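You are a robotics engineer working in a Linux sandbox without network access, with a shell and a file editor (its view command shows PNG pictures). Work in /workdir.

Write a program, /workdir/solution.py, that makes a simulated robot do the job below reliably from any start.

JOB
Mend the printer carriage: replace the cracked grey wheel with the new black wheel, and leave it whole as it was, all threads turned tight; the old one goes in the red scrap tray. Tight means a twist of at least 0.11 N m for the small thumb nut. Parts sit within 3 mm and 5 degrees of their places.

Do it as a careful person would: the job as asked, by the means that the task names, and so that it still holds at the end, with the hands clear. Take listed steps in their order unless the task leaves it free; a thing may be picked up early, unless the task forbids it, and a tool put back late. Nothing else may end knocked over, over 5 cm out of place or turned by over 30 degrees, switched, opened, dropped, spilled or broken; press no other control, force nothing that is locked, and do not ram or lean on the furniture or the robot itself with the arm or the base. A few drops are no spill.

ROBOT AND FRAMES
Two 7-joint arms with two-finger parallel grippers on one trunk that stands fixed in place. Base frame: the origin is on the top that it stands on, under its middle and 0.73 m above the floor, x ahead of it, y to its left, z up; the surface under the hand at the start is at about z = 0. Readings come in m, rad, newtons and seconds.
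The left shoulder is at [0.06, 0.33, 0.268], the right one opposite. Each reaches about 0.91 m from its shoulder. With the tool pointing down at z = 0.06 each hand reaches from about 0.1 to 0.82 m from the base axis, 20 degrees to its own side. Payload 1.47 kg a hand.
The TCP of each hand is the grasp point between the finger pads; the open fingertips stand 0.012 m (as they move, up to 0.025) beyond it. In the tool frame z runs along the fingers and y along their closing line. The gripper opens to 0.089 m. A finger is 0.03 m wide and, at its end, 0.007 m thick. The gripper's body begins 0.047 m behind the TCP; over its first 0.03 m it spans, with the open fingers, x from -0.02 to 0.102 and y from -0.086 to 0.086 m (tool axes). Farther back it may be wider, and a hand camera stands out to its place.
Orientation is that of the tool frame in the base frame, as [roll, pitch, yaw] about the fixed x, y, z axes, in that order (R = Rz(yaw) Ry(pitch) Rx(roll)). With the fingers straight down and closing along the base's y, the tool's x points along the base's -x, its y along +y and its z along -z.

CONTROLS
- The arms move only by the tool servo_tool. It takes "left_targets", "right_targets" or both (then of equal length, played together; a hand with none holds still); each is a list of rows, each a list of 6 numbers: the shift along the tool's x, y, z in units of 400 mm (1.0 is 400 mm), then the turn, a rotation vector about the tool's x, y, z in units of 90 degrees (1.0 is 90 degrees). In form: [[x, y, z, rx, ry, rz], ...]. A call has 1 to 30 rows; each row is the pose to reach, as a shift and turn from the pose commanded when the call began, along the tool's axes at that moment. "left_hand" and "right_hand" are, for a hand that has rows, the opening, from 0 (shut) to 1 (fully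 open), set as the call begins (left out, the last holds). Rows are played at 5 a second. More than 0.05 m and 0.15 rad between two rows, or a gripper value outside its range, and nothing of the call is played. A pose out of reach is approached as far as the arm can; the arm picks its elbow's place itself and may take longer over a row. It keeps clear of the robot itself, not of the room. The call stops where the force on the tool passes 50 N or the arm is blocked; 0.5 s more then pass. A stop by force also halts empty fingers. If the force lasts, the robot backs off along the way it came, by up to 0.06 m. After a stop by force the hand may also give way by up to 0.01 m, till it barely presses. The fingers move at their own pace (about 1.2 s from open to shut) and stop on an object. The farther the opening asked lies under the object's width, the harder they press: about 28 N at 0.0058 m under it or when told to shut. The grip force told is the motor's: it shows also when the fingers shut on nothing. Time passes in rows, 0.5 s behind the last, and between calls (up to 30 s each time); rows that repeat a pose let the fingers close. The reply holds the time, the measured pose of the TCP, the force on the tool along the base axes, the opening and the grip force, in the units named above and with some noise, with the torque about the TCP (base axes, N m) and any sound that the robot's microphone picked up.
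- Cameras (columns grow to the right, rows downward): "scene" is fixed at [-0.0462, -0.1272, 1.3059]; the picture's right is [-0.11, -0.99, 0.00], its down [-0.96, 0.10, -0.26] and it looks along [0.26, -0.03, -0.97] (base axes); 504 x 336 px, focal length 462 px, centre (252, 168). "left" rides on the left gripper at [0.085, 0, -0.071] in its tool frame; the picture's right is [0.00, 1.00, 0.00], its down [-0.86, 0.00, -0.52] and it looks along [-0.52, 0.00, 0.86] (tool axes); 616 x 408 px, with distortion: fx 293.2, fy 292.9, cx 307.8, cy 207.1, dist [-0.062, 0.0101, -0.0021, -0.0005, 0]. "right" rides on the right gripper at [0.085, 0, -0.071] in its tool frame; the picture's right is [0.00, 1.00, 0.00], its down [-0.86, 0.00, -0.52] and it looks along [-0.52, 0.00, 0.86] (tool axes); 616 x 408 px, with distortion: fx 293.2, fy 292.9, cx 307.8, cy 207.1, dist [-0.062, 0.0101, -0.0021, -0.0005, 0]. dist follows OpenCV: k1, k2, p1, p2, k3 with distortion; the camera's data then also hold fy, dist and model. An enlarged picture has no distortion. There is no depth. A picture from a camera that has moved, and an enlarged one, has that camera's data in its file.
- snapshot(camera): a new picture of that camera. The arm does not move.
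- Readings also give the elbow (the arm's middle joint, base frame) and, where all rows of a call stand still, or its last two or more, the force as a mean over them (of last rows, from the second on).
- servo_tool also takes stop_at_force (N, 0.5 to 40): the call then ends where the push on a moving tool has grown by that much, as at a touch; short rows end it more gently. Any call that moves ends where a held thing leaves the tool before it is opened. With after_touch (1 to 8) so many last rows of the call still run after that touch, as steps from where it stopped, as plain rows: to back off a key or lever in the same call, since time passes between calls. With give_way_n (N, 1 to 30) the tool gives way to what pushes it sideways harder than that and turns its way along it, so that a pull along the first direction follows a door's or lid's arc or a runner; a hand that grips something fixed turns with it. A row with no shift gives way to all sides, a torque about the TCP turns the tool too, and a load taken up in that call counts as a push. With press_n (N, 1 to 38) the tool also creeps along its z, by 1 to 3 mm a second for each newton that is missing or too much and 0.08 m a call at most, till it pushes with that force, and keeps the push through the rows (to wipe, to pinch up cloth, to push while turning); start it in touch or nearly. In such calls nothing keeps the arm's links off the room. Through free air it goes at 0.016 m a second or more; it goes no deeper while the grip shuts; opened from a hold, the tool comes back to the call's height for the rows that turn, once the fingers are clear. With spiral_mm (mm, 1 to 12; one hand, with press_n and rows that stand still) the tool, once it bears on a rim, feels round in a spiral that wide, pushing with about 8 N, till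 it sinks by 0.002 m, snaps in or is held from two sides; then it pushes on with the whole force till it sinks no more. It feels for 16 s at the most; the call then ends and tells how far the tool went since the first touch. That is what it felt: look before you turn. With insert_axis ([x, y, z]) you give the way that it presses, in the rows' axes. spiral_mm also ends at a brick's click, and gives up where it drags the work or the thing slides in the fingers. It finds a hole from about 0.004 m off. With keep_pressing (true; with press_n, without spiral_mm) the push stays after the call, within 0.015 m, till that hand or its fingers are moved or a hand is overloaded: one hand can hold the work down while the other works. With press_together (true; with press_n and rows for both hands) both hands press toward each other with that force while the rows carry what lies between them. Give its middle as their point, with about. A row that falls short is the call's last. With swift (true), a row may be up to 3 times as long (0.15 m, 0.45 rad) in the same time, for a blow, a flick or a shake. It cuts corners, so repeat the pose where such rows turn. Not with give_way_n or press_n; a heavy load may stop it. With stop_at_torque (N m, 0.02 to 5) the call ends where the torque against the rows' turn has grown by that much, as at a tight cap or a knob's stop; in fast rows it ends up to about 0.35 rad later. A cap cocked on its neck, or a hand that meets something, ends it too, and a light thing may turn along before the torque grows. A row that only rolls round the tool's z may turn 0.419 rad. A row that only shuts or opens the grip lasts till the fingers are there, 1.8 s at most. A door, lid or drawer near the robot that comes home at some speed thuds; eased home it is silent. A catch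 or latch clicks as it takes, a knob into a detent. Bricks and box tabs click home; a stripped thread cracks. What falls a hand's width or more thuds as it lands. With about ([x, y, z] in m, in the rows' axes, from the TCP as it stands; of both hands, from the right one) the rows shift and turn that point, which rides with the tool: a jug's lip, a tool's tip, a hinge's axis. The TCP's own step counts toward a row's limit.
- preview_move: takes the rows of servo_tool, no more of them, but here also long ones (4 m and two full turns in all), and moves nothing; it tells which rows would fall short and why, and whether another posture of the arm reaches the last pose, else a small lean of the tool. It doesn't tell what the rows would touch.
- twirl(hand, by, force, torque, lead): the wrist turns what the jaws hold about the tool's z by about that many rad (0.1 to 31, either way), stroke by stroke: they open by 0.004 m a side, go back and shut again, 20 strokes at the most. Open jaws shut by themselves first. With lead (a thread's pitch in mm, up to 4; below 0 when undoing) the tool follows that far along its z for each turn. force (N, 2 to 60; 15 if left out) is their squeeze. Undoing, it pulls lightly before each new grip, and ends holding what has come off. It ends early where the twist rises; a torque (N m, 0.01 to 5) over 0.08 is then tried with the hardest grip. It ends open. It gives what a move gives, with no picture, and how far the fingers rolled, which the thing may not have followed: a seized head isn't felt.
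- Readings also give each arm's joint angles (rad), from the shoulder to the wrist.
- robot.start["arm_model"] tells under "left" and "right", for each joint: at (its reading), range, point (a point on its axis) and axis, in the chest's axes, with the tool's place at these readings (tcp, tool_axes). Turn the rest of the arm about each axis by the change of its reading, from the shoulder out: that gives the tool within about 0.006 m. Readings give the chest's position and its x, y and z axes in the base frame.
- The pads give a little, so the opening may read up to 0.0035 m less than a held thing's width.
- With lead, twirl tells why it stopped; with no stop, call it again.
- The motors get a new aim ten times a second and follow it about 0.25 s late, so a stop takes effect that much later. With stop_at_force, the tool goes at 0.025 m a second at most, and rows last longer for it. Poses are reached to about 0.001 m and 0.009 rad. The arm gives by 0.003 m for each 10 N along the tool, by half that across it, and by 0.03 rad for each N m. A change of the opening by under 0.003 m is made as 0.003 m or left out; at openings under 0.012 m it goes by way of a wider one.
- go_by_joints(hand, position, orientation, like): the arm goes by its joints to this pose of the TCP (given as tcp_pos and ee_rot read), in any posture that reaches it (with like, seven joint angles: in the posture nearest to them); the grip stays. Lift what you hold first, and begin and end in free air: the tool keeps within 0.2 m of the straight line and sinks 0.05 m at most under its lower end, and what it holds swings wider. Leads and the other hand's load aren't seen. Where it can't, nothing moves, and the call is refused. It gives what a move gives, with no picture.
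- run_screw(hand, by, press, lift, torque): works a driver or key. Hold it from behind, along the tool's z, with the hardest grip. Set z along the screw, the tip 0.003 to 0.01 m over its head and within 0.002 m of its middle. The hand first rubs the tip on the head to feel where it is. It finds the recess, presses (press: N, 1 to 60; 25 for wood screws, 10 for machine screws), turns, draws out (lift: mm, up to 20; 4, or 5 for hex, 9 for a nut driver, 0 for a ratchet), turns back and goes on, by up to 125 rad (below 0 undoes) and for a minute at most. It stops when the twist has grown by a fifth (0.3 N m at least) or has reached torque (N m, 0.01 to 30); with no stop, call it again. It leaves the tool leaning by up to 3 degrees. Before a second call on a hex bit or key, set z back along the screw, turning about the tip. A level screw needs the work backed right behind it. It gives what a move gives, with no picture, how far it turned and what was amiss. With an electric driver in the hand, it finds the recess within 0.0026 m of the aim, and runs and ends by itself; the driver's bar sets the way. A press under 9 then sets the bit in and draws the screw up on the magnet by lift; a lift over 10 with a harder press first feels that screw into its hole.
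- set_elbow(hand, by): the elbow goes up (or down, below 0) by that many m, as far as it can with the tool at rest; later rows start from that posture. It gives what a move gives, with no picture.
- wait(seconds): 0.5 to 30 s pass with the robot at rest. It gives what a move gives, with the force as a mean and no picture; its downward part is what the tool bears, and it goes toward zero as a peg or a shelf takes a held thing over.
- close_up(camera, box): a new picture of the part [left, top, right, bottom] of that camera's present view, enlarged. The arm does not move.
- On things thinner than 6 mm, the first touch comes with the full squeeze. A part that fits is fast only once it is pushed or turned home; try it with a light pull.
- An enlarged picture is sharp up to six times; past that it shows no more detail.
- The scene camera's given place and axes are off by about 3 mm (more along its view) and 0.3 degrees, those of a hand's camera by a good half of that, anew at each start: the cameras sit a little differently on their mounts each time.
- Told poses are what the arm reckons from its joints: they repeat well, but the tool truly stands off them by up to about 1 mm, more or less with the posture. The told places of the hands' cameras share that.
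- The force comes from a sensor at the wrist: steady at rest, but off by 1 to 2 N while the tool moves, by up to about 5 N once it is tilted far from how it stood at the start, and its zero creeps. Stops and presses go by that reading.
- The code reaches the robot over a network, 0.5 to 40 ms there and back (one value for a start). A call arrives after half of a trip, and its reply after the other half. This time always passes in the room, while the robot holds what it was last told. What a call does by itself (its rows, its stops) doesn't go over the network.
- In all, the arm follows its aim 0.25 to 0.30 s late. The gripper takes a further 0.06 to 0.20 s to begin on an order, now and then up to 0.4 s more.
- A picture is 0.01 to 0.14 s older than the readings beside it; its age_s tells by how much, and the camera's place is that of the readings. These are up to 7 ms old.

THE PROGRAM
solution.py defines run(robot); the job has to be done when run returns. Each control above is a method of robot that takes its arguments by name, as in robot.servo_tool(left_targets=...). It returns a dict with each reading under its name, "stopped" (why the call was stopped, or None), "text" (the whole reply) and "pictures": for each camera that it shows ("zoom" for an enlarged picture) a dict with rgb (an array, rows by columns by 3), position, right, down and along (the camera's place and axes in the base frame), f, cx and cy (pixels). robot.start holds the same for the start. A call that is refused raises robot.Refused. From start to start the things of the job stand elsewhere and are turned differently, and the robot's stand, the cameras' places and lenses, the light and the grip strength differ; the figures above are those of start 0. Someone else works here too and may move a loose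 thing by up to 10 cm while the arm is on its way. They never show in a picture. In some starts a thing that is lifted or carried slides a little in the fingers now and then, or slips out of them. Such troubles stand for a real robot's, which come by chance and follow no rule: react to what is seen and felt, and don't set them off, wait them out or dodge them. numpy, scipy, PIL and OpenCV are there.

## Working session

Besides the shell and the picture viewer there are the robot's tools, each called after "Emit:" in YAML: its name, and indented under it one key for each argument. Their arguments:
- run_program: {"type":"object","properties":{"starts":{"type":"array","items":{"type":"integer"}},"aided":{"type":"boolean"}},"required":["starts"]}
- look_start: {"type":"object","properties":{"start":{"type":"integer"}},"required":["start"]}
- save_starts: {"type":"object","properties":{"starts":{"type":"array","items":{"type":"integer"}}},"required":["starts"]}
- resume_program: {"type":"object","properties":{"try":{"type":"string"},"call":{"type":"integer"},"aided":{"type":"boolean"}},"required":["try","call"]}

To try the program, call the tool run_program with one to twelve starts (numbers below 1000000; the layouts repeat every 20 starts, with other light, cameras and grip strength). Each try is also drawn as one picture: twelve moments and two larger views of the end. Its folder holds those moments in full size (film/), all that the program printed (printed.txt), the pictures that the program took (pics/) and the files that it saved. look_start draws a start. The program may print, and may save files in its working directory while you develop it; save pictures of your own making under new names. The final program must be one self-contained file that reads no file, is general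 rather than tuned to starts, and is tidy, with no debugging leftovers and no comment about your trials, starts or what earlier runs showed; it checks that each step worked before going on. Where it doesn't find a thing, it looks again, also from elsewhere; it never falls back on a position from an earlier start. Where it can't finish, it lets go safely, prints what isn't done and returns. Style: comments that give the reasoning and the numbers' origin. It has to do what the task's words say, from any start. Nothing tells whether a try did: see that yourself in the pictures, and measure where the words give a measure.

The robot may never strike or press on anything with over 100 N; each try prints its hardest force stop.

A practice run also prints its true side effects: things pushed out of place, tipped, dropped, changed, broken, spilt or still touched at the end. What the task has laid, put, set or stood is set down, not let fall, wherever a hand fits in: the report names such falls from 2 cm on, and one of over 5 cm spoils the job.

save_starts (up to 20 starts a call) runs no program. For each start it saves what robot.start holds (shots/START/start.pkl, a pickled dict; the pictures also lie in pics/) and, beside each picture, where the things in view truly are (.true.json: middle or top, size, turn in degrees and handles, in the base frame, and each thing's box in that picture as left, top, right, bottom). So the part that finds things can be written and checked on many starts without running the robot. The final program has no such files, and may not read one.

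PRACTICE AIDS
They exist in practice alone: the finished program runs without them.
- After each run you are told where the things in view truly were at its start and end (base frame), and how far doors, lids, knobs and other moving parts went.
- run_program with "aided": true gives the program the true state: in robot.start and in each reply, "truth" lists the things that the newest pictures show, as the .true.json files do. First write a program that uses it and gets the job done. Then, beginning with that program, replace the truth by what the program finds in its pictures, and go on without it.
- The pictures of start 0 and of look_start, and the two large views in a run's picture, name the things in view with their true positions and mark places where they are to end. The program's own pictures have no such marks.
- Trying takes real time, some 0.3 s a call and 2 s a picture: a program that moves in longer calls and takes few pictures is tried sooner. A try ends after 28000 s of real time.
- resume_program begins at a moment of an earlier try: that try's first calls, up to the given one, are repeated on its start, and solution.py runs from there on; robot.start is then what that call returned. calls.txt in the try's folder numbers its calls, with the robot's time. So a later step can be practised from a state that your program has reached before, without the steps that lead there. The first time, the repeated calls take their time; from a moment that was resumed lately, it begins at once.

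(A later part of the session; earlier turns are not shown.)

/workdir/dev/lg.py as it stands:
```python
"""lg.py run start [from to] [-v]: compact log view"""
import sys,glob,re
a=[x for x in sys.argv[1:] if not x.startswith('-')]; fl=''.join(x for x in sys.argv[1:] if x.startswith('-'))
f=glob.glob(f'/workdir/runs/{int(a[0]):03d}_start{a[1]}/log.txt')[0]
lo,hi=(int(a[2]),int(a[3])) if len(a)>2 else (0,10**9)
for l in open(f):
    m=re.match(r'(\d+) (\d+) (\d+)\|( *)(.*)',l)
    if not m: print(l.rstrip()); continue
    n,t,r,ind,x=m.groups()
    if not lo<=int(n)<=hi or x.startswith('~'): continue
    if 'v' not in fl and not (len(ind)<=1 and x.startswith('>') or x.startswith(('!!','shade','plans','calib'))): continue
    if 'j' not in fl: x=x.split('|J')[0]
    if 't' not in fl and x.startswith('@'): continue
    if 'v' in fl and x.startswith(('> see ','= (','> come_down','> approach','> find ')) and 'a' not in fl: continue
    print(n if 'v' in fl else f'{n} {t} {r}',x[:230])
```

Emit:
run_program:
  starts: [43,44,47,50,48,57,58,46]
  aided: true

```text
start 43: the program ran to its end; ended at 1243 s after 681 calls; force stops 0; side effects: none; picture: runs/030_start43/film.png
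truly, at the start (base frame, m): print head middle [0.346, -0.1, 0.044], turned -128.0 degrees; spacer middle [0.338, -0.093, 0.05], turned -128.0 degrees; black wheel middle [0.152, -0.199, 0.005], turned -86.0 degrees; black wheel middle [0.389, -0.098, 0.059], turned -128.0 degrees; black wheel middle [0.354, -0.142, 0.059], turned -128.0 degrees; back plate middle [0.355, -0.107, 0.07], turned -128.0 degrees; small thumb nut middle [0.338, -0.093, 0.084], turned -128.0 degrees; small thumb nut middle [0.389, -0.098, 0.084], turned -128.0 degrees; small thumb nut middle [0.354, -0.142, 0.084], turned -128.0 degrees; cracked grey wheel middle [0.338, -0.093, 0.059], turned -128.0 degrees; red scrap tray top [0.408, -0.26, 0.004], turned -33.0 degrees; leaflet middle [0.583, -0.207, 0.133], turned -91.0 degrees; resin bishop middle [0.445, 0.17, 0.028], turned -180.0 degrees; resin pawn middle [0.37, 0.17, 0.022], turned -180.0 degrees; red scrap tray middle [0.408, -0.26, 0.012], turned -33.0 degrees; resin rook middle [0.425, 0.245, 0.025], turned -180.0 degrees
truly, at the end (base frame, m): print head middle [0.347, -0.1, 0.044], turned -128.0 degrees; black wheel middle [0.339, -0.093, 0.059], turned -98.0 degrees; black wheel middle [0.39, -0.098, 0.059], turned -129.0 degrees; black wheel middle [0.355, -0.141, 0.059], turned -129.0 degrees; back plate middle [0.356, -0.106, 0.07], turned -129.0 degrees; small thumb nut middle [0.339, -0.093, 0.084], turned 112.0 degrees; small thumb nut middle [0.39, -0.098, 0.084], turned -127.0 degrees; small thumb nut middle [0.355, -0.142, 0.084], turned 75.0 degrees; cracked grey wheel middle [0.406, -0.261, 0.009], turned -149.0 degrees; red scrap tray top [0.408, -0.26, 0.004], turned -33.0 degrees; mold base middle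 [0.37, 0.43, 0.049], turned -90.0 degrees; top frame middle [0.23, 0.43, 0.016], turned -90.0 degrees; leaflet middle [0.589, 0.43, 0.133], turned -90.0 degrees; corner post middle [0.305, 0.26, 0.035], turned 0.0 degrees; corner post middle [0.24, 0.26, 0.035], turned 90.0 degrees; brown flat box left side middle [0.283, -0.688, 0.002], turned to 0.0 degrees (shut 90.0, open 0.0)
truly, parts that move: brown flat box left side turns from 90 (shut) to 0 (open) degrees: 0 at the start, 0 to 0 on the way, 0 at the end; brown flat box left back ear turns from 90 (shut) to 0 (open) degrees: 0 at the start, 0 to 0 on the way, 0 at the end; brown flat box left front ear turns from 90 (shut) to 0 (open) degrees: -0 at the start, -0 to -0 on the way, -0 at the end
The new wheel is on, the nuts are tight, and the old wheel is in the tray.
calls 681 clock 1242.8 real 3646

start 44: the program ran to its end; ended at 630 s after 182 calls; force stops 0; side effects: none; picture: runs/030_start44/film.png
truly, at the start (base frame, m): print head middle [0.25, -0.293, 0.044], turned -17.0 degrees; black wheel middle [0.293, 0.001, 0.005], turned 81.0 degrees; black wheel middle [0.232, -0.254, 0.059], turned -17.0 degrees; black wheel middle [0.286, -0.271, 0.059], turned -17.0 degrees; back plate middle [0.253, -0.283, 0.07], turned -17.0 degrees; small thumb nut middle [0.246, -0.304, 0.084], turned -17.0 degrees; small thumb nut middle [0.232, -0.254, 0.084], turned -17.0 degrees; small thumb nut middle [0.286, -0.271, 0.084], turned -17.0 degrees; cracked grey wheel middle [0.246, -0.304, 0.059], turned -17.0 degrees; red scrap tray top [0.405, -0.102, 0.004], turned -127.0 degrees; leaflet middle [0.59, -0.139, 0.133], turned -90.0 degrees; red scrap tray middle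 [0.405, -0.102, 0.012], turned -127.0 degrees; brown flat box left back ear middle [0.395, -0.588, 0.002], turned to 0.0 degrees (shut 90.0, open 0.0); brown flat box left side middle [0.283, -0.588, 0.002], turned to 0.0 degrees (shut 90.0, open 0.0); brown flat box left lid wing middle [0.506, -0.598, 0.002], turned to 0.0 degrees (shut 90.0, open 0.0); brown flat box back wall middle [0.395, -0.7, 0.002], turned to -0.0 degrees (shut 90.0, open 0.0)
truly, at the end (base frame, m): print head middle [0.25, -0.293, 0.044], turned -17.0 degrees; black wheel middle [0.293, 0.001, 0.005], turned 81.0 degrees; black wheel middle [0.232, -0.254, 0.059], turned -17.0 degrees; black wheel middle [0.286, -0.271, 0.059], turned -17.0 degrees; back plate middle [0.253, -0.283, 0.07], turned -17.0 degrees; small thumb nut middle [0.246, -0.304, 0.084], turned -17.0 degrees; small thumb nut middle [0.232, -0.254, 0.084], turned -17.0 degrees; small thumb nut middle [0.286, -0.271, 0.084], turned -17.0 degrees; cracked grey wheel middle [0.246, -0.304, 0.059], turned -17.0 degrees; red scrap tray top [0.405, -0.102, 0.004], turned -127.0 degrees; corner post middle [0.305, 0.36, 0.035], turned 0.0 degrees; mold base middle [0.37, 0.53, 0.049], turned -90.0 degrees; top frame middle [0.23, 0.53, 0.016], turned -90.0 degrees; corner post middle [0.24, 0.36, 0.035], turned 90.0 degrees; brown flat box left side middle [0.283, -0.588, 0.002], turned to 0.0 degrees (shut 90.0, open 0.0); leaflet middle [0.589, 0.53, 0.133], turned -90.0 degrees
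truly, parts that move: brown flat box left back ear turns from 90 (shut) to 0 (open) degrees: 0 at the start, 0 to 0 on the way, 0 at the end; brown flat box left side turns from 90 (shut) to 0 (open) degrees: 0 at the start, 0 to 0 on the way, 0 at the end; brown flat box left lid wing turns from 90 (shut) to 0 (open) degrees: 0 at the start, 0 to 0 on the way, 0 at the end; brown flat box back wall turns from 90 (shut) to 0 (open) degrees: -0 at the start, -0 to -0 on the way, -0 at the end; brown flat box left front ear turns from 90 (shut) to 0 (open) degrees: -0 at the start, -0 to -0 on the way, -0 at the end
Mishap: no hand has a clear way to hold the carriage.
Mishap: no hand has a clear way to hold the carriage.
Mishap: no hand has a clear way to hold the carriage.
Mishap: no hand has a clear way to hold the carriage.
Mishap: no hand has a clear way to hold the carriage.
Mishap: no hand has a clear way to hold the carriage.
Mishap: no hand has a clear way to hold the carriage.
Mishap: no hand has a clear way to hold the carriage.
Mishap: no hand has a clear way to hold the carriage.
Not done: break the nuts loose; take off the thumb nut 1; take off the thumb nut 2; take off the thumb nut 3; take off the back plate; tell the cracked wheel from the others; scrap the cracked wheel; put on the black wheel; put on the back plate; put on the thumb nut 1; put on the thumb nut 2; put on the thumb nut 3; turn the nuts tight; put the carriage back in its place; see that the cracked wheel is in the tray.
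calls 182 clock 629.8 real 6278

start 47: the program ran to its end; ended at 1117 s after 583 calls; force stops 0; side effects: none; picture: runs/030_start47/film.png
truly, at the start (base frame, m): print head middle [0.2, -0.076, 0.044], turned -55.0 degrees; black wheel middle [0.175, 0.109, 0.005], turned -151.0 degrees; black wheel middle [0.21, -0.035, 0.059], turned -55.0 degrees; black wheel middle [0.242, -0.081, 0.059], turned -55.0 degrees; back plate middle [0.209, -0.07, 0.07], turned -55.0 degrees; small thumb nut middle [0.191, -0.083, 0.084], turned -55.0 degrees; small thumb nut middle [0.21, -0.035, 0.084], turned -55.0 degrees; small thumb nut middle [0.242, -0.081, 0.084], turned -55.0 degrees; cracked grey wheel middle [0.191, -0.083, 0.059], turned -55.0 degrees; red scrap tray top [0.339, -0.182, 0.004], turned 158.0 degrees; leaflet middle [0.52, -0.003, 0.133], turned -93.0 degrees; brown flat box left lid wing middle [0.456, -0.548, 0.002], turned to 0.0 degrees (shut 90.0, open 0.0); red scrap tray middle [0.339, -0.182, 0.012], turned 158.0 degrees; brown flat box left back ear middle [0.345, -0.538, 0.002], turned to 0.0 degrees (shut 90.0, open 0.0); resin bishop middle [0.395, 0.32, 0.028], turned 180.0 degrees; resin pawn middle [0.32, 0.32, 0.022], turned 180.0 degrees
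truly, at the end (base frame, m): print head middle [0.202, -0.076, 0.044], turned -55.0 degrees; spacer middle [0.193, -0.082, 0.05], turned -59.0 degrees; black wheel middle [0.193, -0.082, 0.059], turned 166.0 degrees; spacer middle [0.212, -0.034, 0.05], turned -55.0 degrees; black wheel middle [0.212, -0.034, 0.059], turned -55.0 degrees; black wheel middle [0.244, -0.081, 0.059], turned -60.0 degrees; back plate middle [0.21, -0.07, 0.07], turned -56.0 degrees; small thumb nut middle [0.193, -0.082, 0.084], turned 85.0 degrees; small thumb nut middle [0.212, -0.035, 0.084], turned 46.0 degrees; small thumb nut middle [0.244, -0.081, 0.084], turned -171.0 degrees; cracked grey wheel middle [0.339, -0.183, 0.009], turned -33.0 degrees; red scrap tray top [0.339, -0.182, 0.004], turned 158.0 degrees; leaflet middle [0.539, 0.58, 0.133], turned -90.0 degrees; brown flat box left back ear middle [0.345, -0.538, 0.002], turned to 0.0 degrees (shut 90.0, open 0.0); corner post middle [0.255, 0.345, 0.035], turned -90.0 degrees; brown flat box left side middle [0.233, -0.538, 0.002], turned to 0.0 degrees (shut 90.0, open 0.0)
truly, parts that move: brown flat box left lid wing turns from 90 (shut) to 0 (open) degrees: 0 at the start, 0 to 0 on the way, 0 at the end; brown flat box left back ear turns from 90 (shut) to 0 (open) degrees: 0 at the start, 0 to 0 on the way, 0 at the end; brown flat box left side turns from 90 (shut) to 0 (open) degrees: 0 at the start, 0 to 0 on the way, 0 at the end; brown flat box lid turns from 90 (shut) to 0 (open) degrees: 0 at the start, 0 to 0 on the way, 0 at the end; brown flat box back wall turns from 90 (shut) to 0 (open) degrees: -0 at the start, -0 to -0 on the way, -0 at the end
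The new wheel is on, the nuts are tight, and the old wheel is in the tray.
calls 583 clock 1117.4 real 3218

start 50: the program ran to its end; ended at 1394 s after 703 calls; force stops 0; side effects: none; picture: runs/030_start50/film.png
truly, at the start (base frame, m): print head middle [0.204, -0.25, 0.044], turned -171.0 degrees; black wheel middle [0.153, 0.046, 0.005], turned 164.0 degrees; black wheel middle [0.237, -0.278, 0.059], turned -171.0 degrees; black wheel middle [0.182, -0.286, 0.059], turned -171.0 degrees; back plate middle [0.206, -0.261, 0.07], turned -171.0 degrees; small thumb nut middle [0.203, -0.24, 0.084], turned -171.0 degrees; small thumb nut middle [0.237, -0.278, 0.084], turned -171.0 degrees; small thumb nut middle [0.182, -0.286, 0.084], turned -171.0 degrees; cracked grey wheel middle [0.203, -0.24, 0.059], turned -171.0 degrees; red scrap tray top [0.237, -0.093, 0.004], turned -67.0 degrees; leaflet middle [0.511, -0.258, 0.133], turned -102.0 degrees; red scrap tray middle [0.237, -0.093, 0.012], turned -67.0 degrees; brown flat box left back ear middle [0.345, -0.638, 0.002], turned to 0.0 degrees (shut 90.0, open 0.0); resin bishop middle [0.395, 0.22, 0.028], turned 180.0 degrees; brown flat box left lid wing middle [0.456, -0.648, 0.002], turned to 0.0 degrees (shut 90.0, open 0.0); brown flat box left side middle [0.233, -0.638, 0.002], turned to 0.0 degrees (shut 90.0, open 0.0)
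truly, at the end (base frame, m): print head middle [0.205, -0.25, 0.044], turned -171.0 degrees; black wheel middle [0.203, -0.239, 0.059], turned 119.0 degrees; black wheel middle [0.237, -0.277, 0.059], turned -171.0 degrees; black wheel middle [0.182, -0.286, 0.059], turned -171.0 degrees; back plate middle [0.206, -0.26, 0.07], turned -171.0 degrees; small thumb nut middle [0.203, -0.239, 0.084], turned 162.0 degrees; small thumb nut middle [0.237, -0.277, 0.084], turned 72.0 degrees; small thumb nut middle [0.182, -0.286, 0.084], turned -84.0 degrees; cracked grey wheel middle [0.236, -0.092, 0.009], turned -96.0 degrees; red scrap tray top [0.237, -0.093, 0.004], turned -67.0 degrees; leaflet middle [0.539, 0.48, 0.133], turned -90.0 degrees; mold base middle [0.32, 0.48, 0.049], turned -90.0 degrees; top frame middle [0.18, 0.48, 0.016], turned -90.0 degrees; corner post middle [0.255, 0.31, 0.035], turned 0.0 degrees; brown flat box left back ear middle [0.345, -0.638, 0.002], turned to 0.0 degrees (shut 90.0, open 0.0); resin rook middle [0.375, 0.295, 0.025], turned 180.0 degrees
truly, parts that move: brown flat box left back ear turns from 90 (shut) to 0 (open) degrees: 0 at the start, 0 to 0 on the way, 0 at the end; brown flat box left lid wing turns from 90 (shut) to 0 (open) degrees: 0 at the start, 0 to 0 on the way, 0 at the end; brown flat box left side turns from 90 (shut) to 0 (open) degrees: 0 at the start, 0 to 0 on the way, 0 at the end; brown flat box back wall turns from 90 (shut) to 0 (open) degrees: -0 at the start, -0 to -0 on the way, -0 at the end; brown flat box lid turns from 90 (shut) to 0 (open) degrees: 0 at the start, 0 to 0 on the way, 0 at the end; brown flat box left front ear turns from 90 (shut) to 0 (open) degrees: -0 at the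 start, -0 to -0 on the way, -0 at the end
Mishap: the thumb nut 1 slipped out of the fingers.
The new wheel is on, the nuts are tight, and the old wheel is in the tray.
calls 703 clock 1393.5 real 4176

start 48: the program ran to its end; ended at 1448 s after 741 calls; force stops 0; side effects: none; picture: runs/030_start48/film.png
truly, at the start (base frame, m): print head middle [0.284, -0.273, 0.044], turned -66.0 degrees; black wheel middle [0.188, -0.099, 0.005], turned 60.0 degrees; black wheel middle [0.302, -0.235, 0.059], turned -66.0 degrees; black wheel middle [0.325, -0.286, 0.059], turned -66.0 degrees; back plate middle [0.294, -0.269, 0.07], turned -66.0 degrees; small thumb nut middle [0.274, -0.278, 0.084], turned -66.0 degrees; small thumb nut middle [0.302, -0.235, 0.084], turned -66.0 degrees; small thumb nut middle [0.325, -0.286, 0.084], turned -66.0 degrees; cracked grey wheel middle [0.274, -0.278, 0.059], turned -66.0 degrees; red scrap tray top [0.16, -0.177, 0.004], turned 96.0 degrees; leaflet middle [0.517, -0.2, 0.133], turned -95.0 degrees; brown flat box left lid wing middle [0.456, -0.648, 0.002], turned to 0.0 degrees (shut 90.0, open 0.0); brown flat box left back ear middle [0.345, -0.638, 0.002], turned to 0.0 degrees (shut 90.0, open 0.0); resin bishop middle [0.395, 0.22, 0.028], turned 180.0 degrees; brown flat box lid middle [0.452, -0.75, 0.002], turned to 0.0 degrees (shut 90.0, open 0.0); brown flat box back wall middle [0.345, -0.75, 0.002], turned to -0.0 degrees (shut 90.0, open 0.0)
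truly, at the end (base frame, m): print head middle [0.284, -0.272, 0.044], turned -66.0 degrees; black wheel middle [0.274, -0.277, 0.059], turned 20.0 degrees; black wheel middle [0.302, -0.234, 0.059], turned -66.0 degrees; black wheel middle [0.325, -0.285, 0.059], turned -67.0 degrees; back plate middle [0.294, -0.268, 0.07], turned -66.0 degrees; small thumb nut middle [0.274, -0.277, 0.084], turned -32.0 degrees; small thumb nut middle [0.302, -0.234, 0.084], turned -35.0 degrees; small thumb nut middle [0.325, -0.285, 0.084], turned 110.0 degrees; cracked grey wheel middle [0.16, -0.176, 0.009], turned -61.0 degrees; red scrap tray top [0.16, -0.177, 0.004], turned 96.0 degrees; leaflet middle [0.539, 0.48, 0.133], turned -90.0 degrees; mold base middle [0.32, 0.48, 0.049], turned -90.0 degrees; top frame middle [0.18, 0.48, 0.016], turned -90.0 degrees; corner post middle [0.255, 0.31, 0.035], turned 0.0 degrees; brown flat box left back ear middle [0.345, -0.638, 0.002], turned to 0.0 degrees (shut 90.0, open 0.0); resin rook middle [0.375, 0.295, 0.025], turned 180.0 degrees
truly, parts that move: brown flat box left lid wing turns from 90 (shut) to 0 (open) degrees: 0 at the start, 0 to 0 on the way, 0 at the end; brown flat box left back ear turns from 90 (shut) to 0 (open) degrees: 0 at the start, 0 to 0 on the way, 0 at the end; brown flat box lid turns from 90 (shut) to 0 (open) degrees: 0 at the start, 0 to 0 on the way, 0 at the end; brown flat box back wall turns from 90 (shut) to 0 (open) degrees: -0 at the start, -0 to -0 on the way, -0 at the end; brown flat box lid flap turns from 90 (shut) to 0 (open) degrees: 0 at the start, 0 to 0 on the way, 0 at the end; brown flat box left side turns from 90 (shut) to 0 (open) degrees: 0 at the start, 0 to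 0 on the way, 0 at the end; brown flat box left front ear turns from 90 (shut) to 0 (open) degrees: -0 at the start, -0 to -0 on the way, -0 at the end
Mishap: the left hand has no clear way down to the scrap tray.
Mishap: the fingers didn't shut on the black wheel.
The new wheel is on, the nuts are tight, and the old wheel is in the tray.
calls 741 clock 1447.9 real 3804

start 57: the program ran to its end; ended at 1229 s after 658 calls; force stops 0; side effects: none; picture: runs/030_start57/film.png
truly, at the start (base frame, m): print head middle [0.357, -0.099, 0.044], turned -124.0 degrees; black wheel middle [0.155, -0.108, 0.005], turned -127.0 degrees; spacer middle [0.399, -0.094, 0.05], turned -124.0 degrees; black wheel middle [0.399, -0.094, 0.059], turned -124.0 degrees; spacer middle [0.368, -0.14, 0.05], turned -124.0 degrees; black wheel middle [0.368, -0.14, 0.059], turned -124.0 degrees; back plate middle [0.366, -0.105, 0.07], turned -124.0 degrees; small thumb nut middle [0.348, -0.093, 0.084], turned -124.0 degrees; small thumb nut middle [0.399, -0.094, 0.084], turned -124.0 degrees; small thumb nut middle [0.368, -0.14, 0.084], turned -124.0 degrees; cracked grey wheel middle [0.348, -0.093, 0.059], turned -124.0 degrees; red scrap tray top [0.195, -0.265, 0.004], turned -138.0 degrees; leaflet middle [0.54, -0.09, 0.133], turned -89.0 degrees; brown flat box left lid wing middle [0.456, -0.648, 0.002], turned to 0.0 degrees (shut 90.0, open 0.0); brown flat box left back ear middle [0.345, -0.638, 0.002], turned to 0.0 degrees (shut 90.0, open 0.0); brown flat box left side middle [0.233, -0.638, 0.002], turned to 0.0 degrees (shut 90.0, open 0.0)
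truly, at the end (base frame, m): print head middle [0.357, -0.101, 0.044], turned -124.0 degrees; black wheel middle [0.348, -0.095, 0.059], turned 173.0 degrees; black wheel middle [0.399, -0.096, 0.059], turned -124.0 degrees; black wheel middle [0.368, -0.142, 0.059], turned -124.0 degrees; back plate middle [0.366, -0.107, 0.07], turned -124.0 degrees; small thumb nut middle [0.348, -0.095, 0.084], turned -11.0 degrees; small thumb nut middle [0.399, -0.096, 0.084], turned 56.0 degrees; small thumb nut middle [0.368, -0.142, 0.084], turned 57.0 degrees; cracked grey wheel middle [0.194, -0.265, 0.009], turned -63.0 degrees; red scrap tray top [0.195, -0.265, 0.004], turned -138.0 degrees; leaflet middle [0.539, 0.48, 0.133], turned -90.0 degrees; mold base middle [0.32, 0.48, 0.049], turned -90.0 degrees; top frame middle [0.18, 0.48, 0.016], turned -90.0 degrees; corner post middle [0.255, 0.31, 0.035], turned 0.0 degrees; brown flat box left back ear middle [0.345, -0.638, 0.002], turned to 0.0 degrees (shut 90.0, open 0.0); resin rook middle [0.375, 0.295, 0.025], turned 180.0 degrees
truly, parts that move: brown flat box left lid wing turns from 90 (shut) to 0 (open) degrees: 0 at the start, 0 to 0 on the way, 0 at the end; brown flat box left back ear turns from 90 (shut) to 0 (open) degrees: 0 at the start, 0 to 0 on the way, 0 at the end; brown flat box left side turns from 90 (shut) to 0 (open) degrees: 0 at the start, 0 to 0 on the way, 0 at the end; brown flat box left front ear turns from 90 (shut) to 0 (open) degrees: -0 at the start, -0 to -0 on the way, -0 at the end; brown flat box back wall turns from 90 (shut) to 0 (open) degrees: -0 at the start, -0 to -0 on the way, -0 at the end
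The new wheel is on, the nuts are tight, and the old wheel is in the tray.
calls 658 clock 1228.5 real 3666

start 58: the program ran to its end; ended at 1377 s after 694 calls; force stops 0; side effects: none; picture: runs/030_start58/film.png
truly, at the start (base frame, m): print head middle [0.288, -0.098, 0.044], turned -85.0 degrees; black wheel middle [0.133, -0.191, 0.005], turned 50.0 degrees; black wheel middle [0.318, -0.067, 0.059], turned -85.0 degrees; back plate middle [0.299, -0.097, 0.07], turned -85.0 degrees; small thumb nut middle [0.277, -0.099, 0.084], turned -85.0 degrees; small thumb nut middle [0.318, -0.067, 0.084], turned -85.0 degrees; small thumb nut middle [0.323, -0.123, 0.084], turned -85.0 degrees; cracked grey wheel middle [0.277, -0.099, 0.059], turned -85.0 degrees; red scrap tray top [0.213, -0.281, 0.004], turned -179.0 degrees; leaflet middle [0.494, -0.244, 0.133], turned -96.0 degrees; resin bishop middle [0.445, 0.17, 0.028], turned -180.0 degrees; resin pawn middle [0.37, 0.17, 0.022], turned -180.0 degrees; brown flat box left back ear middle [0.395, -0.688, 0.002], turned to 0.0 degrees (shut 90.0, open 0.0); resin rook middle [0.425, 0.245, 0.025], turned -180.0 degrees; brown flat box left lid wing middle [0.506, -0.698, 0.002], turned to 0.0 degrees (shut 90.0, open 0.0); corner post middle [0.305, 0.195, 0.035], turned -90.0 degrees
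truly, at the end (base frame, m): print head middle [0.289, -0.099, 0.044], turned -85.0 degrees; black wheel middle [0.278, -0.1, 0.059], turned 10.0 degrees; black wheel middle [0.324, -0.124, 0.059], turned -85.0 degrees; back plate middle [0.299, -0.098, 0.07], turned -85.0 degrees; small thumb nut middle [0.278, -0.1, 0.084], turned -3.0 degrees; small thumb nut middle [0.319, -0.068, 0.084], turned 46.0 degrees; small thumb nut middle [0.324, -0.124, 0.084], turned 35.0 degrees; cracked grey wheel middle [0.211, -0.28, 0.009], turned 117.0 degrees; red scrap tray top [0.213, -0.281, 0.004], turned -179.0 degrees; mold base middle [0.37, 0.43, 0.049], turned -90.0 degrees; top frame middle [0.23, 0.43, 0.016], turned -90.0 degrees; leaflet middle [0.589, 0.43, 0.133], turned -90.0 degrees; corner post middle [0.305, 0.26, 0.035], turned 0.0 degrees; leaflet middle [0.494, -0.244, 0.133], turned -96.0 degrees; corner post middle [0.24, 0.26, 0.035], turned 90.0 degrees; brown flat box left side middle [0.283, -0.688, 0.002], turned to 0.0 degrees (shut 90.0, open 0.0)
truly, parts that move: brown flat box left back ear turns from 90 (shut) to 0 (open) degrees: 0 at the start, 0 to 0 on the way, 0 at the end; brown flat box left lid wing turns from 90 (shut) to 0 (open) degrees: 0 at the start, 0 to 0 on the way, 0 at the end; brown flat box left side turns from 90 (shut) to 0 (open) degrees: 0 at the start, 0 to 0 on the way, 0 at the end; brown flat box left front ear turns from 90 (shut) to 0 (open) degrees: -0 at the start, -0 to -0 on the way, -0 at the end
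Mishap: the left hand has no clear way down to the scrap tray.
The new wheel is on, the nuts are tight, and the old wheel is in the tray.
calls 694 clock 1377.0 real 3556

start 46: the program ran to its end; ended at 988 s after 389 calls; force stops 0; side effects: pc wheel0 is still touched; picture: runs/030_start46/film.png
truly, at the start (base frame, m): print head middle [0.343, -0.162, 0.044], turned -107.0 degrees; black wheel middle [0.382, -0.145, 0.059], turned -107.0 degrees; black wheel middle [0.365, -0.198, 0.059], turned -107.0 degrees; back plate middle [0.353, -0.165, 0.07], turned -107.0 degrees; small thumb nut middle [0.332, -0.159, 0.084], turned -107.0 degrees; small thumb nut middle [0.382, -0.145, 0.084], turned -107.0 degrees; small thumb nut middle [0.365, -0.198, 0.084], turned -107.0 degrees; cracked grey wheel middle [0.332, -0.159, 0.059], turned -107.0 degrees; red scrap tray top [0.3, -0.31, 0.004], turned -90.0 degrees; leaflet middle [0.537, -0.102, 0.133], turned -95.0 degrees; red scrap tray middle [0.3, -0.31, 0.012], turned -90.0 degrees; brown flat box left side middle [0.283, -0.588, 0.002], turned to 0.0 degrees (shut 90.0, open 0.0); brown flat box left back ear middle [0.395, -0.588, 0.002], turned to 0.0 degrees (shut 90.0, open 0.0); resin bishop middle [0.445, 0.27, 0.028], turned -180.0 degrees; resin pawn middle [0.37, 0.27, 0.022], turned -180.0 degrees; brown flat box left lid wing middle [0.506, -0.598, 0.002], turned to 0.0 degrees (shut 90.0, open 0.0)
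truly, at the end (base frame, m): print head middle [0.289, -0.124, 0.044], turned -83.0 degrees; spacer middle [0.277, -0.126, 0.05], turned -83.0 degrees; black wheel middle [0.33, 0.491, 0.337], turned -97.0 degrees; spacer middle [0.317, -0.092, 0.05], turned -83.0 degrees; black wheel middle [0.317, -0.092, 0.059], turned -83.0 degrees; spacer middle [0.324, -0.148, 0.05], turned -83.0 degrees; black wheel middle [0.324, -0.148, 0.059], turned -83.0 degrees; back plate middle [0.141, -0.08, 0.006], turned -120.0 degrees; small thumb nut middle [0.3, 0.021, 0.007], turned 116.0 degrees; small thumb nut middle [0.241, 0.0, 0.007], turned 107.0 degrees; small thumb nut middle [0.361, 0.001, 0.007], turned 85.0 degrees; cracked grey wheel middle [0.299, -0.309, 0.009], turned -92.0 degrees; red scrap tray top [0.3, -0.31, 0.004], turned -90.0 degrees; corner post middle [0.305, 0.36, 0.035], turned 0.0 degrees; mold base middle [0.37, 0.53, 0.049], turned -90.0 degrees; top frame middle [0.23, 0.53, 0.016], turned -90.0 degrees
truly, parts that move: brown flat box left side turns from 90 (shut) to 0 (open) degrees: 0 at the start, 0 to 0 on the way, 0 at the end; brown flat box left back ear turns from 90 (shut) to 0 (open) degrees: 0 at the start, 0 to 0 on the way, 0 at the end; brown flat box left lid wing turns from 90 (shut) to 0 (open) degrees: 0 at the start, 0 to 0 on the way, 0 at the end; brown flat box back wall turns from 90 (shut) to 0 (open) degrees: -0 at the start, -0 to -0 on the way, -0 at the end; brown flat box left front ear turns from 90 (shut) to 0 (open) degrees: -0 at the start, -0 to -0 on the way, -0 at the end
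Mishap: the left hand can't get at the carriage.
Mishap: there is no free place for the black wheel.
Mishap: there is no free place for the black wheel.
Mishap: there is no free place for the black wheel.
Mishap: there is no free place for the black wheel.
Mishap: there is no free place for the black wheel.
Mishap: there is no free place for the black wheel.
Mishap: there is no free place for the black wheel.
Mishap: there is no free place for the black wheel.
Not done: put on the black wheel; put on the back plate; put on the thumb nut 1; put on the thumb nut 2; put on the thumb nut 3; turn the nuts tight; put the carriage back in its place; see that the cracked wheel is in the tray.
While clearing away: there is no free place for the black wheel.
calls 389 clock 987.8 real 2454
```

```bash
cd /workdir; python dev/lg.py 30 44 | cut -c1-170 | head -20; echo; python dev/lg.py 30 46 | cut -c1-170 | tail -32 | head -16; ls runs/030_start46/*.pkl runs/030_start44/*.pkl | xargs -n1 basename | tr '\n' ' '
```

```text
0 0 0 > find_all 
48 50 86 > loosen 
51 55 95 plans [ 0.248 -0.303  0.     0.     0.     5.99 ] []
57 77 136 !! the left hand has no clear way down to the carriage
57 77 363 plans [ 0.244 -0.305  0.     0.     0.     5.99 ] []
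57 77 363 !! no hand has a clear way to hold the carriage
57 77 363 > let_go 
57 77 363 > make_room 
57 77 571 > loosen 
60 110 591 plans [ 0.246 -0.306  0.     0.     0.     5.989] []
63 122 607 !! the left hand has no clear way down to the carriage
63 122 831 plans [ 0.245 -0.305  0.     0.     0.     5.99 ] []
63 122 831 !! no hand has a clear way to hold the carriage
63 122 831 > let_go 
63 122 831 > survey 
97 174 877 > make_room 
97 174 1120 > loosen 
101 209 1141 plans [ 0.248 -0.303  0.     0.     0.     5.99 ] []
107 231 1170 !! the left hand has no clear way down to the carriage
107 231 1551 plans [ 0.244 -0.305  0.     0.     0.     5.99 ] []

318 580 1738 !! the left hand can't get at the black wheel
342 647 1797 !! the left hand can't get at the black wheel
342 647 1799 !! the left hand can't get at the black wheel
367 689 1856 !! the left hand can't get at the carriage
367 689 1856 > let_go 
369 708 1874 > park 
369 708 1908 !! there is no free place for the black wheel
369 708 1908 > let_go 
371 739 1934 > park 
371 739 1965 !! there is no free place for the black wheel
371 739 1965 > let_go 
373 767 1991 > park 
373 767 2024 !! there is no free place for the black wheel
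373 767 2024 > let_go 
375 795 2049 > park 
375 795 2080 !! there is no free place for the black wheel
ck0.pkl ck48.pkl ck0.pkl ck147.pkl ck186.pkl ck225.pkl ck265.pkl ck288.pkl ck292.pkl ck318.pkl ck47.pkl 
```

View /workdir/runs/030_start46/film.png

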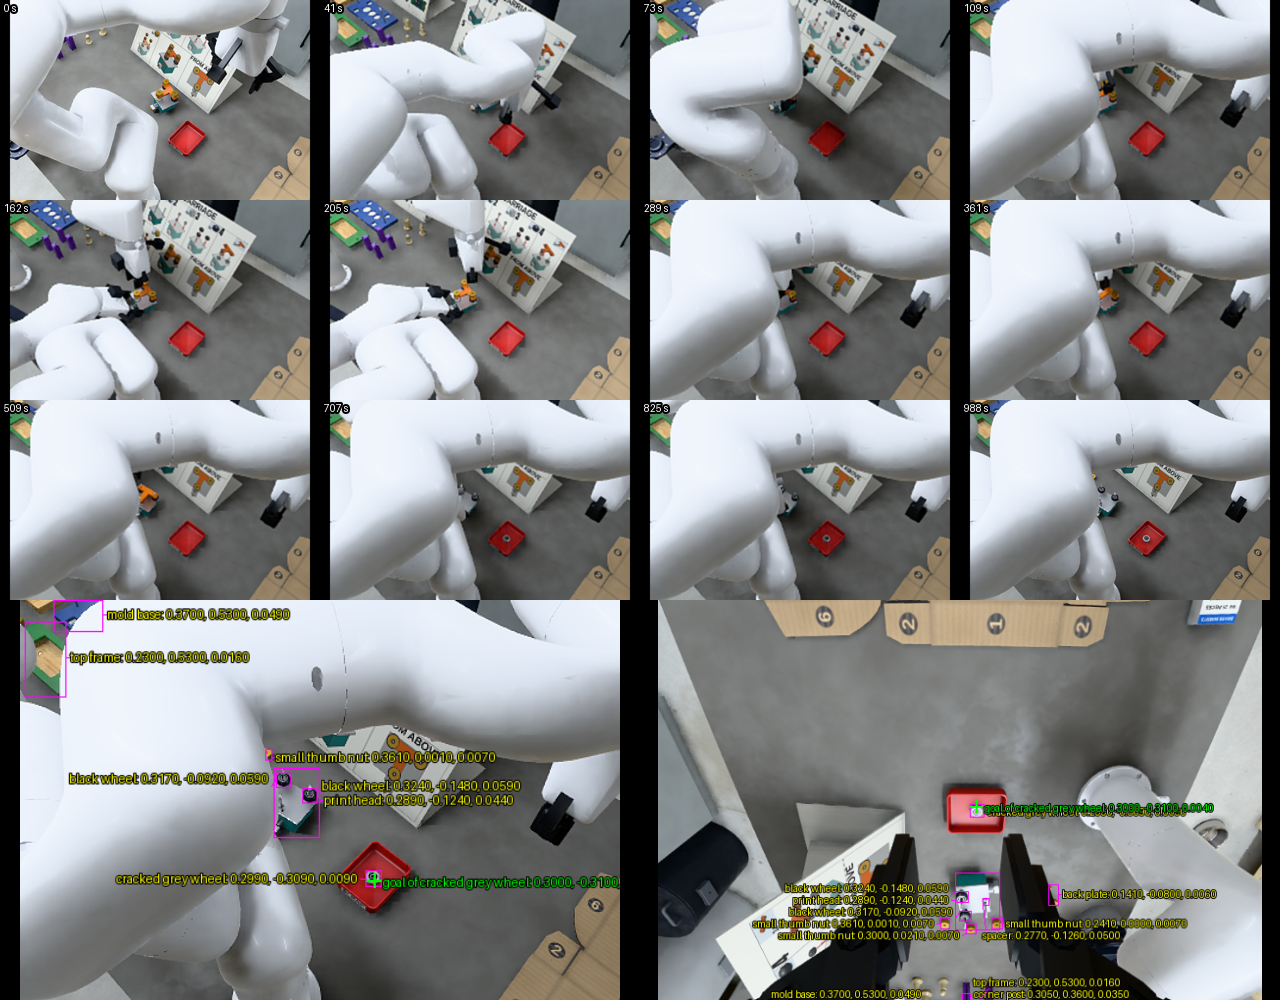

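```bash
cd /workdir; python dev/lg.py 30 46 318 372 -v -j | grep -v "^... fit" | cut -c1-175 | sed 's/ F [-0-9.,]* T [-0-9.]*//' | head -90
```

```text
318 = True
318 > put_on  black wheel
318 > fetch  black wheel left <2>
318 > take  black wheel left <2> (0.0000, 0.0000)
318 > pick_up  black wheel left <2> (0.0000, 0.0000)
318 = False
318 > pick_up_anyhow  black wheel (left, right)
318 > pick_up  black wheel left
318 = False
318 > pick_up  black wheel right
318 = False
318 > pick_up  black wheel left
318 = False
318 > pick_up  black wheel right
318 = False
318 > pick_up  black wheel left
318 = False
318 > pick_up  black wheel right
318 = False
318 > pick_up  black wheel left
318 = False
318 > pick_up  black wheel right
318 = False
318 > pick_up  black wheel left
318 !! the left hand can't get at the black wheel
318 > let_go 
318 = False
318 > pick_up  black wheel right
318 = False
318 > pick_up  black wheel left
318 = False
318 > pick_up  black wheel right
318 = False
318 > pick_up  black wheel left
318 !! the left hand can't get at the black wheel
318 > let_go 
318 = False
318 > pick_up  black wheel right
318 = False
318 > pick_up  black wheel left
318 !! the left hand can't get at the black wheel
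318 > let_go 
318 = False
318 > pick_up  black wheel right
319 # go l  P 300.0,-309.7,200.1 -75 w 0.0884  |J 1.47,0.93,-0.61,0.83,0.47,1.48,-0.27
320 # go l  P 329.7,200.7,409.8 90 w 0.0884  |J 0.41,-0.55,0.03,2.02,0.01,1.67,2.00
321 # go l  P 329.8,490.0,359.8 90 w 0.0884  |J -0.53,-0.55,-0.01,2.17,-0.00,1.52,1.04
322 # go r  P 105.3,-167.5,359.8 -60 w 0.0887  |J 1.29,-0.76,0.20,2.28,-0.14,1.96,2.43
323 # se r hand=0.404 n=1 P 105.1,-167.5,360.2 -60 w 0.036  |J 1.28,-0.76,0.21,2.27,-0.14,1.96,2.43
324 # se r force=8 hand=0.404 n=8 P 106.1,-168.6,86.1 -60 w 0.036  |J 1.28,-0.55,0.32,2.96,-0.08,1.08,2.62
326 # se r force=8 n=1 P 112.9,-181.4,85.8 -60 w 0.036  |J 1.28,-0.61,0.30,3.00,-0.08,1.10,2.59
327 # se r force=8 n=1 P 112.6,-181.1,63.8 -60 w 0.036  |J 1.28,-0.51,0.30,3.02,-0.11,0.99,2.64
328 # se r force=8 n=2 P 119.2,-192.6,35.3 -60 w 0.036  |J 1.22,-0.42,0.32,3.08,-0.16,0.84,2.67
329 # se r force=8 n=1 P 119.8,-193.5,32.3 -60 w 0.036  |J 1.22,-0.41,0.32,3.08,-0.17,0.82,2.67
329 > grab  black wheel [ 0.1194 -0.1928 -0.      0.      0.      0.    ]
330 # se r hand=0.202 n=1 P 119.9,-193.8,32.1 -60 w 0.0235  |J 1.22,-0.41,0.31,3.08,-0.16,0.82,2.66
331 # se r n=2 P 113.4,-183.8,69.0 -60 w 0.0235  |J 1.27,-0.55,0.30,3.02,-0.09,1.02,2.62
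331 = True
331 > park  left <2> (0.0000, 0.0000)
332 # se r n=3 P 113.6,-183.3,145.7 -60 w 0.0235  |J 1.30,-0.78,0.25,2.90,-0.08,1.36,2.52
333 # se r n=3 P 181.1,-181.7,144.6 -45 w 0.0235  |J 1.23,-0.82,0.09,2.96,-0.33,1.24,2.21
334 # se r force=8 n=3 P 180.9,-180.3,67.2 -45 w 0.0235  |J 1.17,-0.56,0.11,3.06,-0.42,0.88,2.35
334 > see_in_hand 
335 = True
336 # se r force=6 n=1 P 180.4,-180.0,41.2 -45 w 0.0235  |J 1.11,-0.41,0.15,3.06,-0.50,0.74,2.45
336 > lower  0.0100 0.0000
337 # se r force=4.0 n=19 P 180.6,-179.8,32.0 -45 w 0.0235 stopped in row 10 (right hand): the force on the tool changed by as much as was asked; the com
338 # se r hand=0.404 n=1 P 180.6,-179.8,31.9 -45 w 0.036  |J 1.08,-0.35,0.17,3.06,-0.54,0.70,2.48
339 # se r n=2 P 168.5,-167.7,68.1 -45 w 0.036  |J 1.19,-0.50,0.17,3.02,-0.37,0.89,2.40
339 > pick_up  black wheel left <2> (0.0000, 0.0000)
340 # go r  P 167.8,-168.3,200.5 -45 w 0.036  |J 1.22,-0.85,0.17,2.81,-0.25,1.41,2.18
341 # go r  P 329.6,-490.6,359.9 -90 w 0.036  |J -0.53,-0.55,-0.00,2.17,0.00,1.52,1.03
342 # go l  P 179.9,-179.1,359.8 60 w 0.0884  |J 1.27,0.17,0.08,1.46,-0.01,1.51,2.40
342 !! the left hand can't get at the black wheel
342 > let_go 
342 = False
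342 > pick_up_anyhow  black wheel (left, right)
342 > pick_up  black wheel left
342 !! the left hand can't get at the black wheel
342 > let_go 
342 = False
342 > pick_up  black wheel right
342 = False
342 > pick_up  black wheel left
343 # se l hand=0.404 n=1 P 185.6,-170.2,359.8 60 w 0.0365  |J 1.26,0.14,0.07,1.49,-0.01,1.51,2.38
344 # se l force=8 hand=0.404 n=8 P 186.0,-170.0,88.6 60 w 0.0365  |J 1.31,0.33,0.02,2.04,-0.01,0.77,2.37
346 # se l force=8 n=1 P 186.1,-168.2,88.4 60 w 0.0365  |J 1.31,0.33,0.02,2.05,-0.01,0.76,2.37
347 # se l force=8 n=1 P 185.9,-168.6,63.4 60 w 0.0365  |J 1.31,0.38,0.01,2.05,-0.02,0.71,2.39
348 # se l force=8 n=2 P 185.6,-168.0,32.1 60 w 0.0365  |J 1.31,0.45,0.01,2.06,-0.02,0.64,2.39
349 # se l force=8 n=1 P 185.1,-169.2,28.9 60 w 0.0365  |J 1.31,0.45,0.02,2.06,-0.01,0.62,2.38
```

```bash
cd /workdir; python dev/lg.py 30 44 51 57 -v -j -t | cut -c1-175 | sed 's/ F [-0-9.,]* T [-0-9.]*//' | head -24; for k in 48 58; do n=$(grep "no clear way down to the scrap" runs/030_start$k/log.txt | cut -d' ' -f1 | head -1); python dev/lg.py 30 $k $((n-3)) $n -v -j | cut -c1-175 | sed 's/ F [-0-9.,]* T [-0-9.]*//'|head -7; done
```

```text
51 @ clos r he 250,-293,44/-17 wh 293,1,5/81 wh 232,-254,59/-17 wh 286,-271,59/-17 pl 253,-283,70/-17 nu 246,-304,84/-17 nu 232,-254,84/-17 nu 286,-271,84/-17 GW 246,-304,59/-
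51 fit 247.5,-303.0,-0.1 343.2 d -0.1,-0.1,-0.1,0.0,0.0,-0.4 s 0.90
51 plans [ 0.248 -0.303  0.     0.     0.     5.99 ] []
51 > make_room 
51 > carry_to  . .
51 > shift  left ([0.006  0.     0.0555], <yaw -90 z [ 0.  0. -1.]>) <9>
52 # go r  P 246.6,-253.9,199.5 -75 w 0.0888  |J 0.31,-1.04,0.07,2.88,0.06,1.30,1.64
53 # go r  P 330.0,-490.3,359.4 -90 w 0.0888  |J -0.53,-0.55,-0.01,2.16,0.00,1.52,1.03
54 # go l  P 262.2,-254.4,359.5 -107 w 0.0888  |J 1.23,0.65,0.02,0.73,-0.01,1.75,-0.63
55 # se l hand=1.0 n=1 P 262.2,-253.5,360.4 -107 w 0.0888  |J 1.23,0.65,0.02,0.75,-0.01,1.75,-0.62
56 # se l hand=1.0 n=6 P 263.7,-253.7,170.8 -107 w 0.0888  |J 1.20,0.55,0.04,1.45,-0.03,1.14,-0.61
57 @ clos l he 250,-293,44/-17 wh 293,1,5/81 wh 232,-254,59/-17 wh 286,-271,59/-17 pl 253,-283,70/-17 nu 246,-304,84/-17 nu 232,-254,84/-17 nu 286,-271,84/-17 GW 246,-304,59/-
57 fit 244.0,-305.7,2.7 343.2 d -3.5,-2.7,2.7,0.0,0.0,-0.8 s 0.92
57 !! the left hand has no clear way down to the carriage
57 > let_go 
57 = False
57 > carry_to  . .
57 = False
57 > carry_to  . .
57 = False
57 plans [ 0.244 -0.305  0.     0.     0.     5.99 ] []
57 !! no hand has a clear way to hold the carriage
57 > let_go 
57 > make_room 
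323 # se l n=1 P 278.7,-129.7,144.7 0 w 0.0241  |J 1.34,0.23,-0.22,2.01,0.07,0.91,1.08
323 > in_tray 
323 = False
324 # se l n=1 P 279.2,-130.6,160.6 0 w 0.0241  |J 1.33,0.21,-0.22,1.99,0.06,0.95,1.08
325 # se l n=11 P 142.6,-113.7,159.9 -75 w 0.0241  |J 1.42,-0.09,-0.02,2.42,-0.04,0.62,0.11
326 !! the left hand has no clear way down to the scrap tray
326 > let_go 
315 # se l n=1 P 279.0,-13.0,144.4 165 w 0.0239  |J 0.88,-0.09,0.13,2.40,0.01,0.84,-2.41
315 > in_tray 
315 = False
316 # se l n=1 P 279.7,-13.5,160.9 165 w 0.0239  |J 0.88,-0.12,0.13,2.37,0.01,0.89,-2.41
317 # se l n=9 P 273.8,-299.2,162.2 165 w 0.0239  |J 1.10,0.93,0.20,0.83,0.00,1.50,-2.18
318 !! the left hand has no clear way down to the scrap tray
318 > let_go 
```

```bash
cd /workdir; python dev/lg.py 30 46 349 369 -v -j | grep -v "^... fit\|pick_up \|= False" | cut -c1-175 | sed 's/ F [-0-9.,]* T [-0-9.]*//' | head -50
```

```text
349 # se l force=8 n=1 P 185.1,-169.2,28.9 60 w 0.0365  |J 1.31,0.45,0.02,2.06,-0.01,0.62,2.38
349 > grab  black wheel [ 0.1804 -0.1776  0.0005  0.      0.      0.258 ]
350 # se l hand=0.202 n=1 P 185.0,-169.1,28.7 60 w 0.0241  |J 1.31,0.45,0.02,2.06,-0.01,0.62,2.38
351 # se l n=2 P 185.3,-169.0,68.4 60 w 0.0241  |J 1.30,0.37,0.02,2.05,-0.01,0.72,2.38
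351 = True
351 > park  left <2> (0.0000, 0.0000)
352 # se l force=8 n=1 P 185.1,-171.8,68.9 60 w 0.0241  |J 1.31,0.38,0.02,2.04,-0.01,0.72,2.38
353 # se l force=8 n=1 P 184.2,-171.5,63.6 60 w 0.0241  |J 1.31,0.39,0.02,2.05,-0.01,0.71,2.38
353 > see_in_hand 
354 = True
355 # se l force=6 n=2 P 184.5,-171.6,32.5 60 w 0.0241  |J 1.31,0.45,0.02,2.05,-0.01,0.64,2.38
355 > lower  0.0040 0.0000
356 # se l force=4.0 n=14 P 184.8,-172.2,28.7 60 w 0.0241 stopped in row 6 (left hand): the force on the tool changed by as much as was asked; the comm
357 # se l hand=0.404 n=1 P 183.8,-171.5,28.6 60 w 0.036  |J 1.31,0.46,0.02,2.06,-0.01,0.62,2.38
358 # se l n=2 P 184.5,-171.9,68.7 60 w 0.036  |J 1.30,0.38,0.02,2.05,-0.01,0.72,2.38
359 # se l force=8 hand=0.404 n=1 P 184.0,-171.5,88.7 60 w 0.036  |J 1.30,0.34,0.02,2.04,-0.01,0.77,2.38
360 # se l force=8 hand=0.404 n=1 P 179.5,-180.2,88.7 60 w 0.036  |J 1.31,0.36,0.03,2.00,-0.01,0.78,2.40
362 # se l force=8 n=1 P 179.7,-180.0,88.6 60 w 0.036  |J 1.31,0.36,0.03,2.00,-0.01,0.78,2.40
363 # se l force=8 n=1 P 178.9,-180.0,62.8 60 w 0.036  |J 1.31,0.41,0.03,2.02,-0.01,0.72,2.40
364 # se l force=8 n=2 P 178.9,-179.4,32.2 60 w 0.036  |J 1.31,0.47,0.03,2.03,-0.02,0.65,2.40
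365 # se l force=8 n=1 P 178.8,-180.0,28.4 60 w 0.036  |J 1.32,0.48,0.02,2.02,-0.03,0.64,2.41
365 > grab  black wheel [ 0.1791 -0.18    0.0004  0.      0.      0.258 ]
366 # se l hand=0.202 n=1 P 178.9,-180.0,28.4 60 w 0.0235  |J 1.32,0.48,0.02,2.02,-0.03,0.64,2.41
367 # se l n=2 P 179.2,-179.6,68.6 60 w 0.0235  |J 1.32,0.39,0.02,2.01,-0.02,0.74,2.40
367 = True
367 > thread_on  black wheel 0.0540
367 !! the left hand can't get at the carriage
367 > let_go 
368 # se l n=1 P 179.0,-179.7,88.5 60 w 0.0235  |J 1.32,0.36,0.03,2.00,-0.02,0.78,2.40
369 # se l n=2 P 178.7,-179.3,127.8 60 w 0.0235 left hand out of reach, approached as far as the arm can: row 2 (row 2: the arm would meet the other a
369 > park 
369 !! there is no free place for the black wheel
369 > let_go 
```

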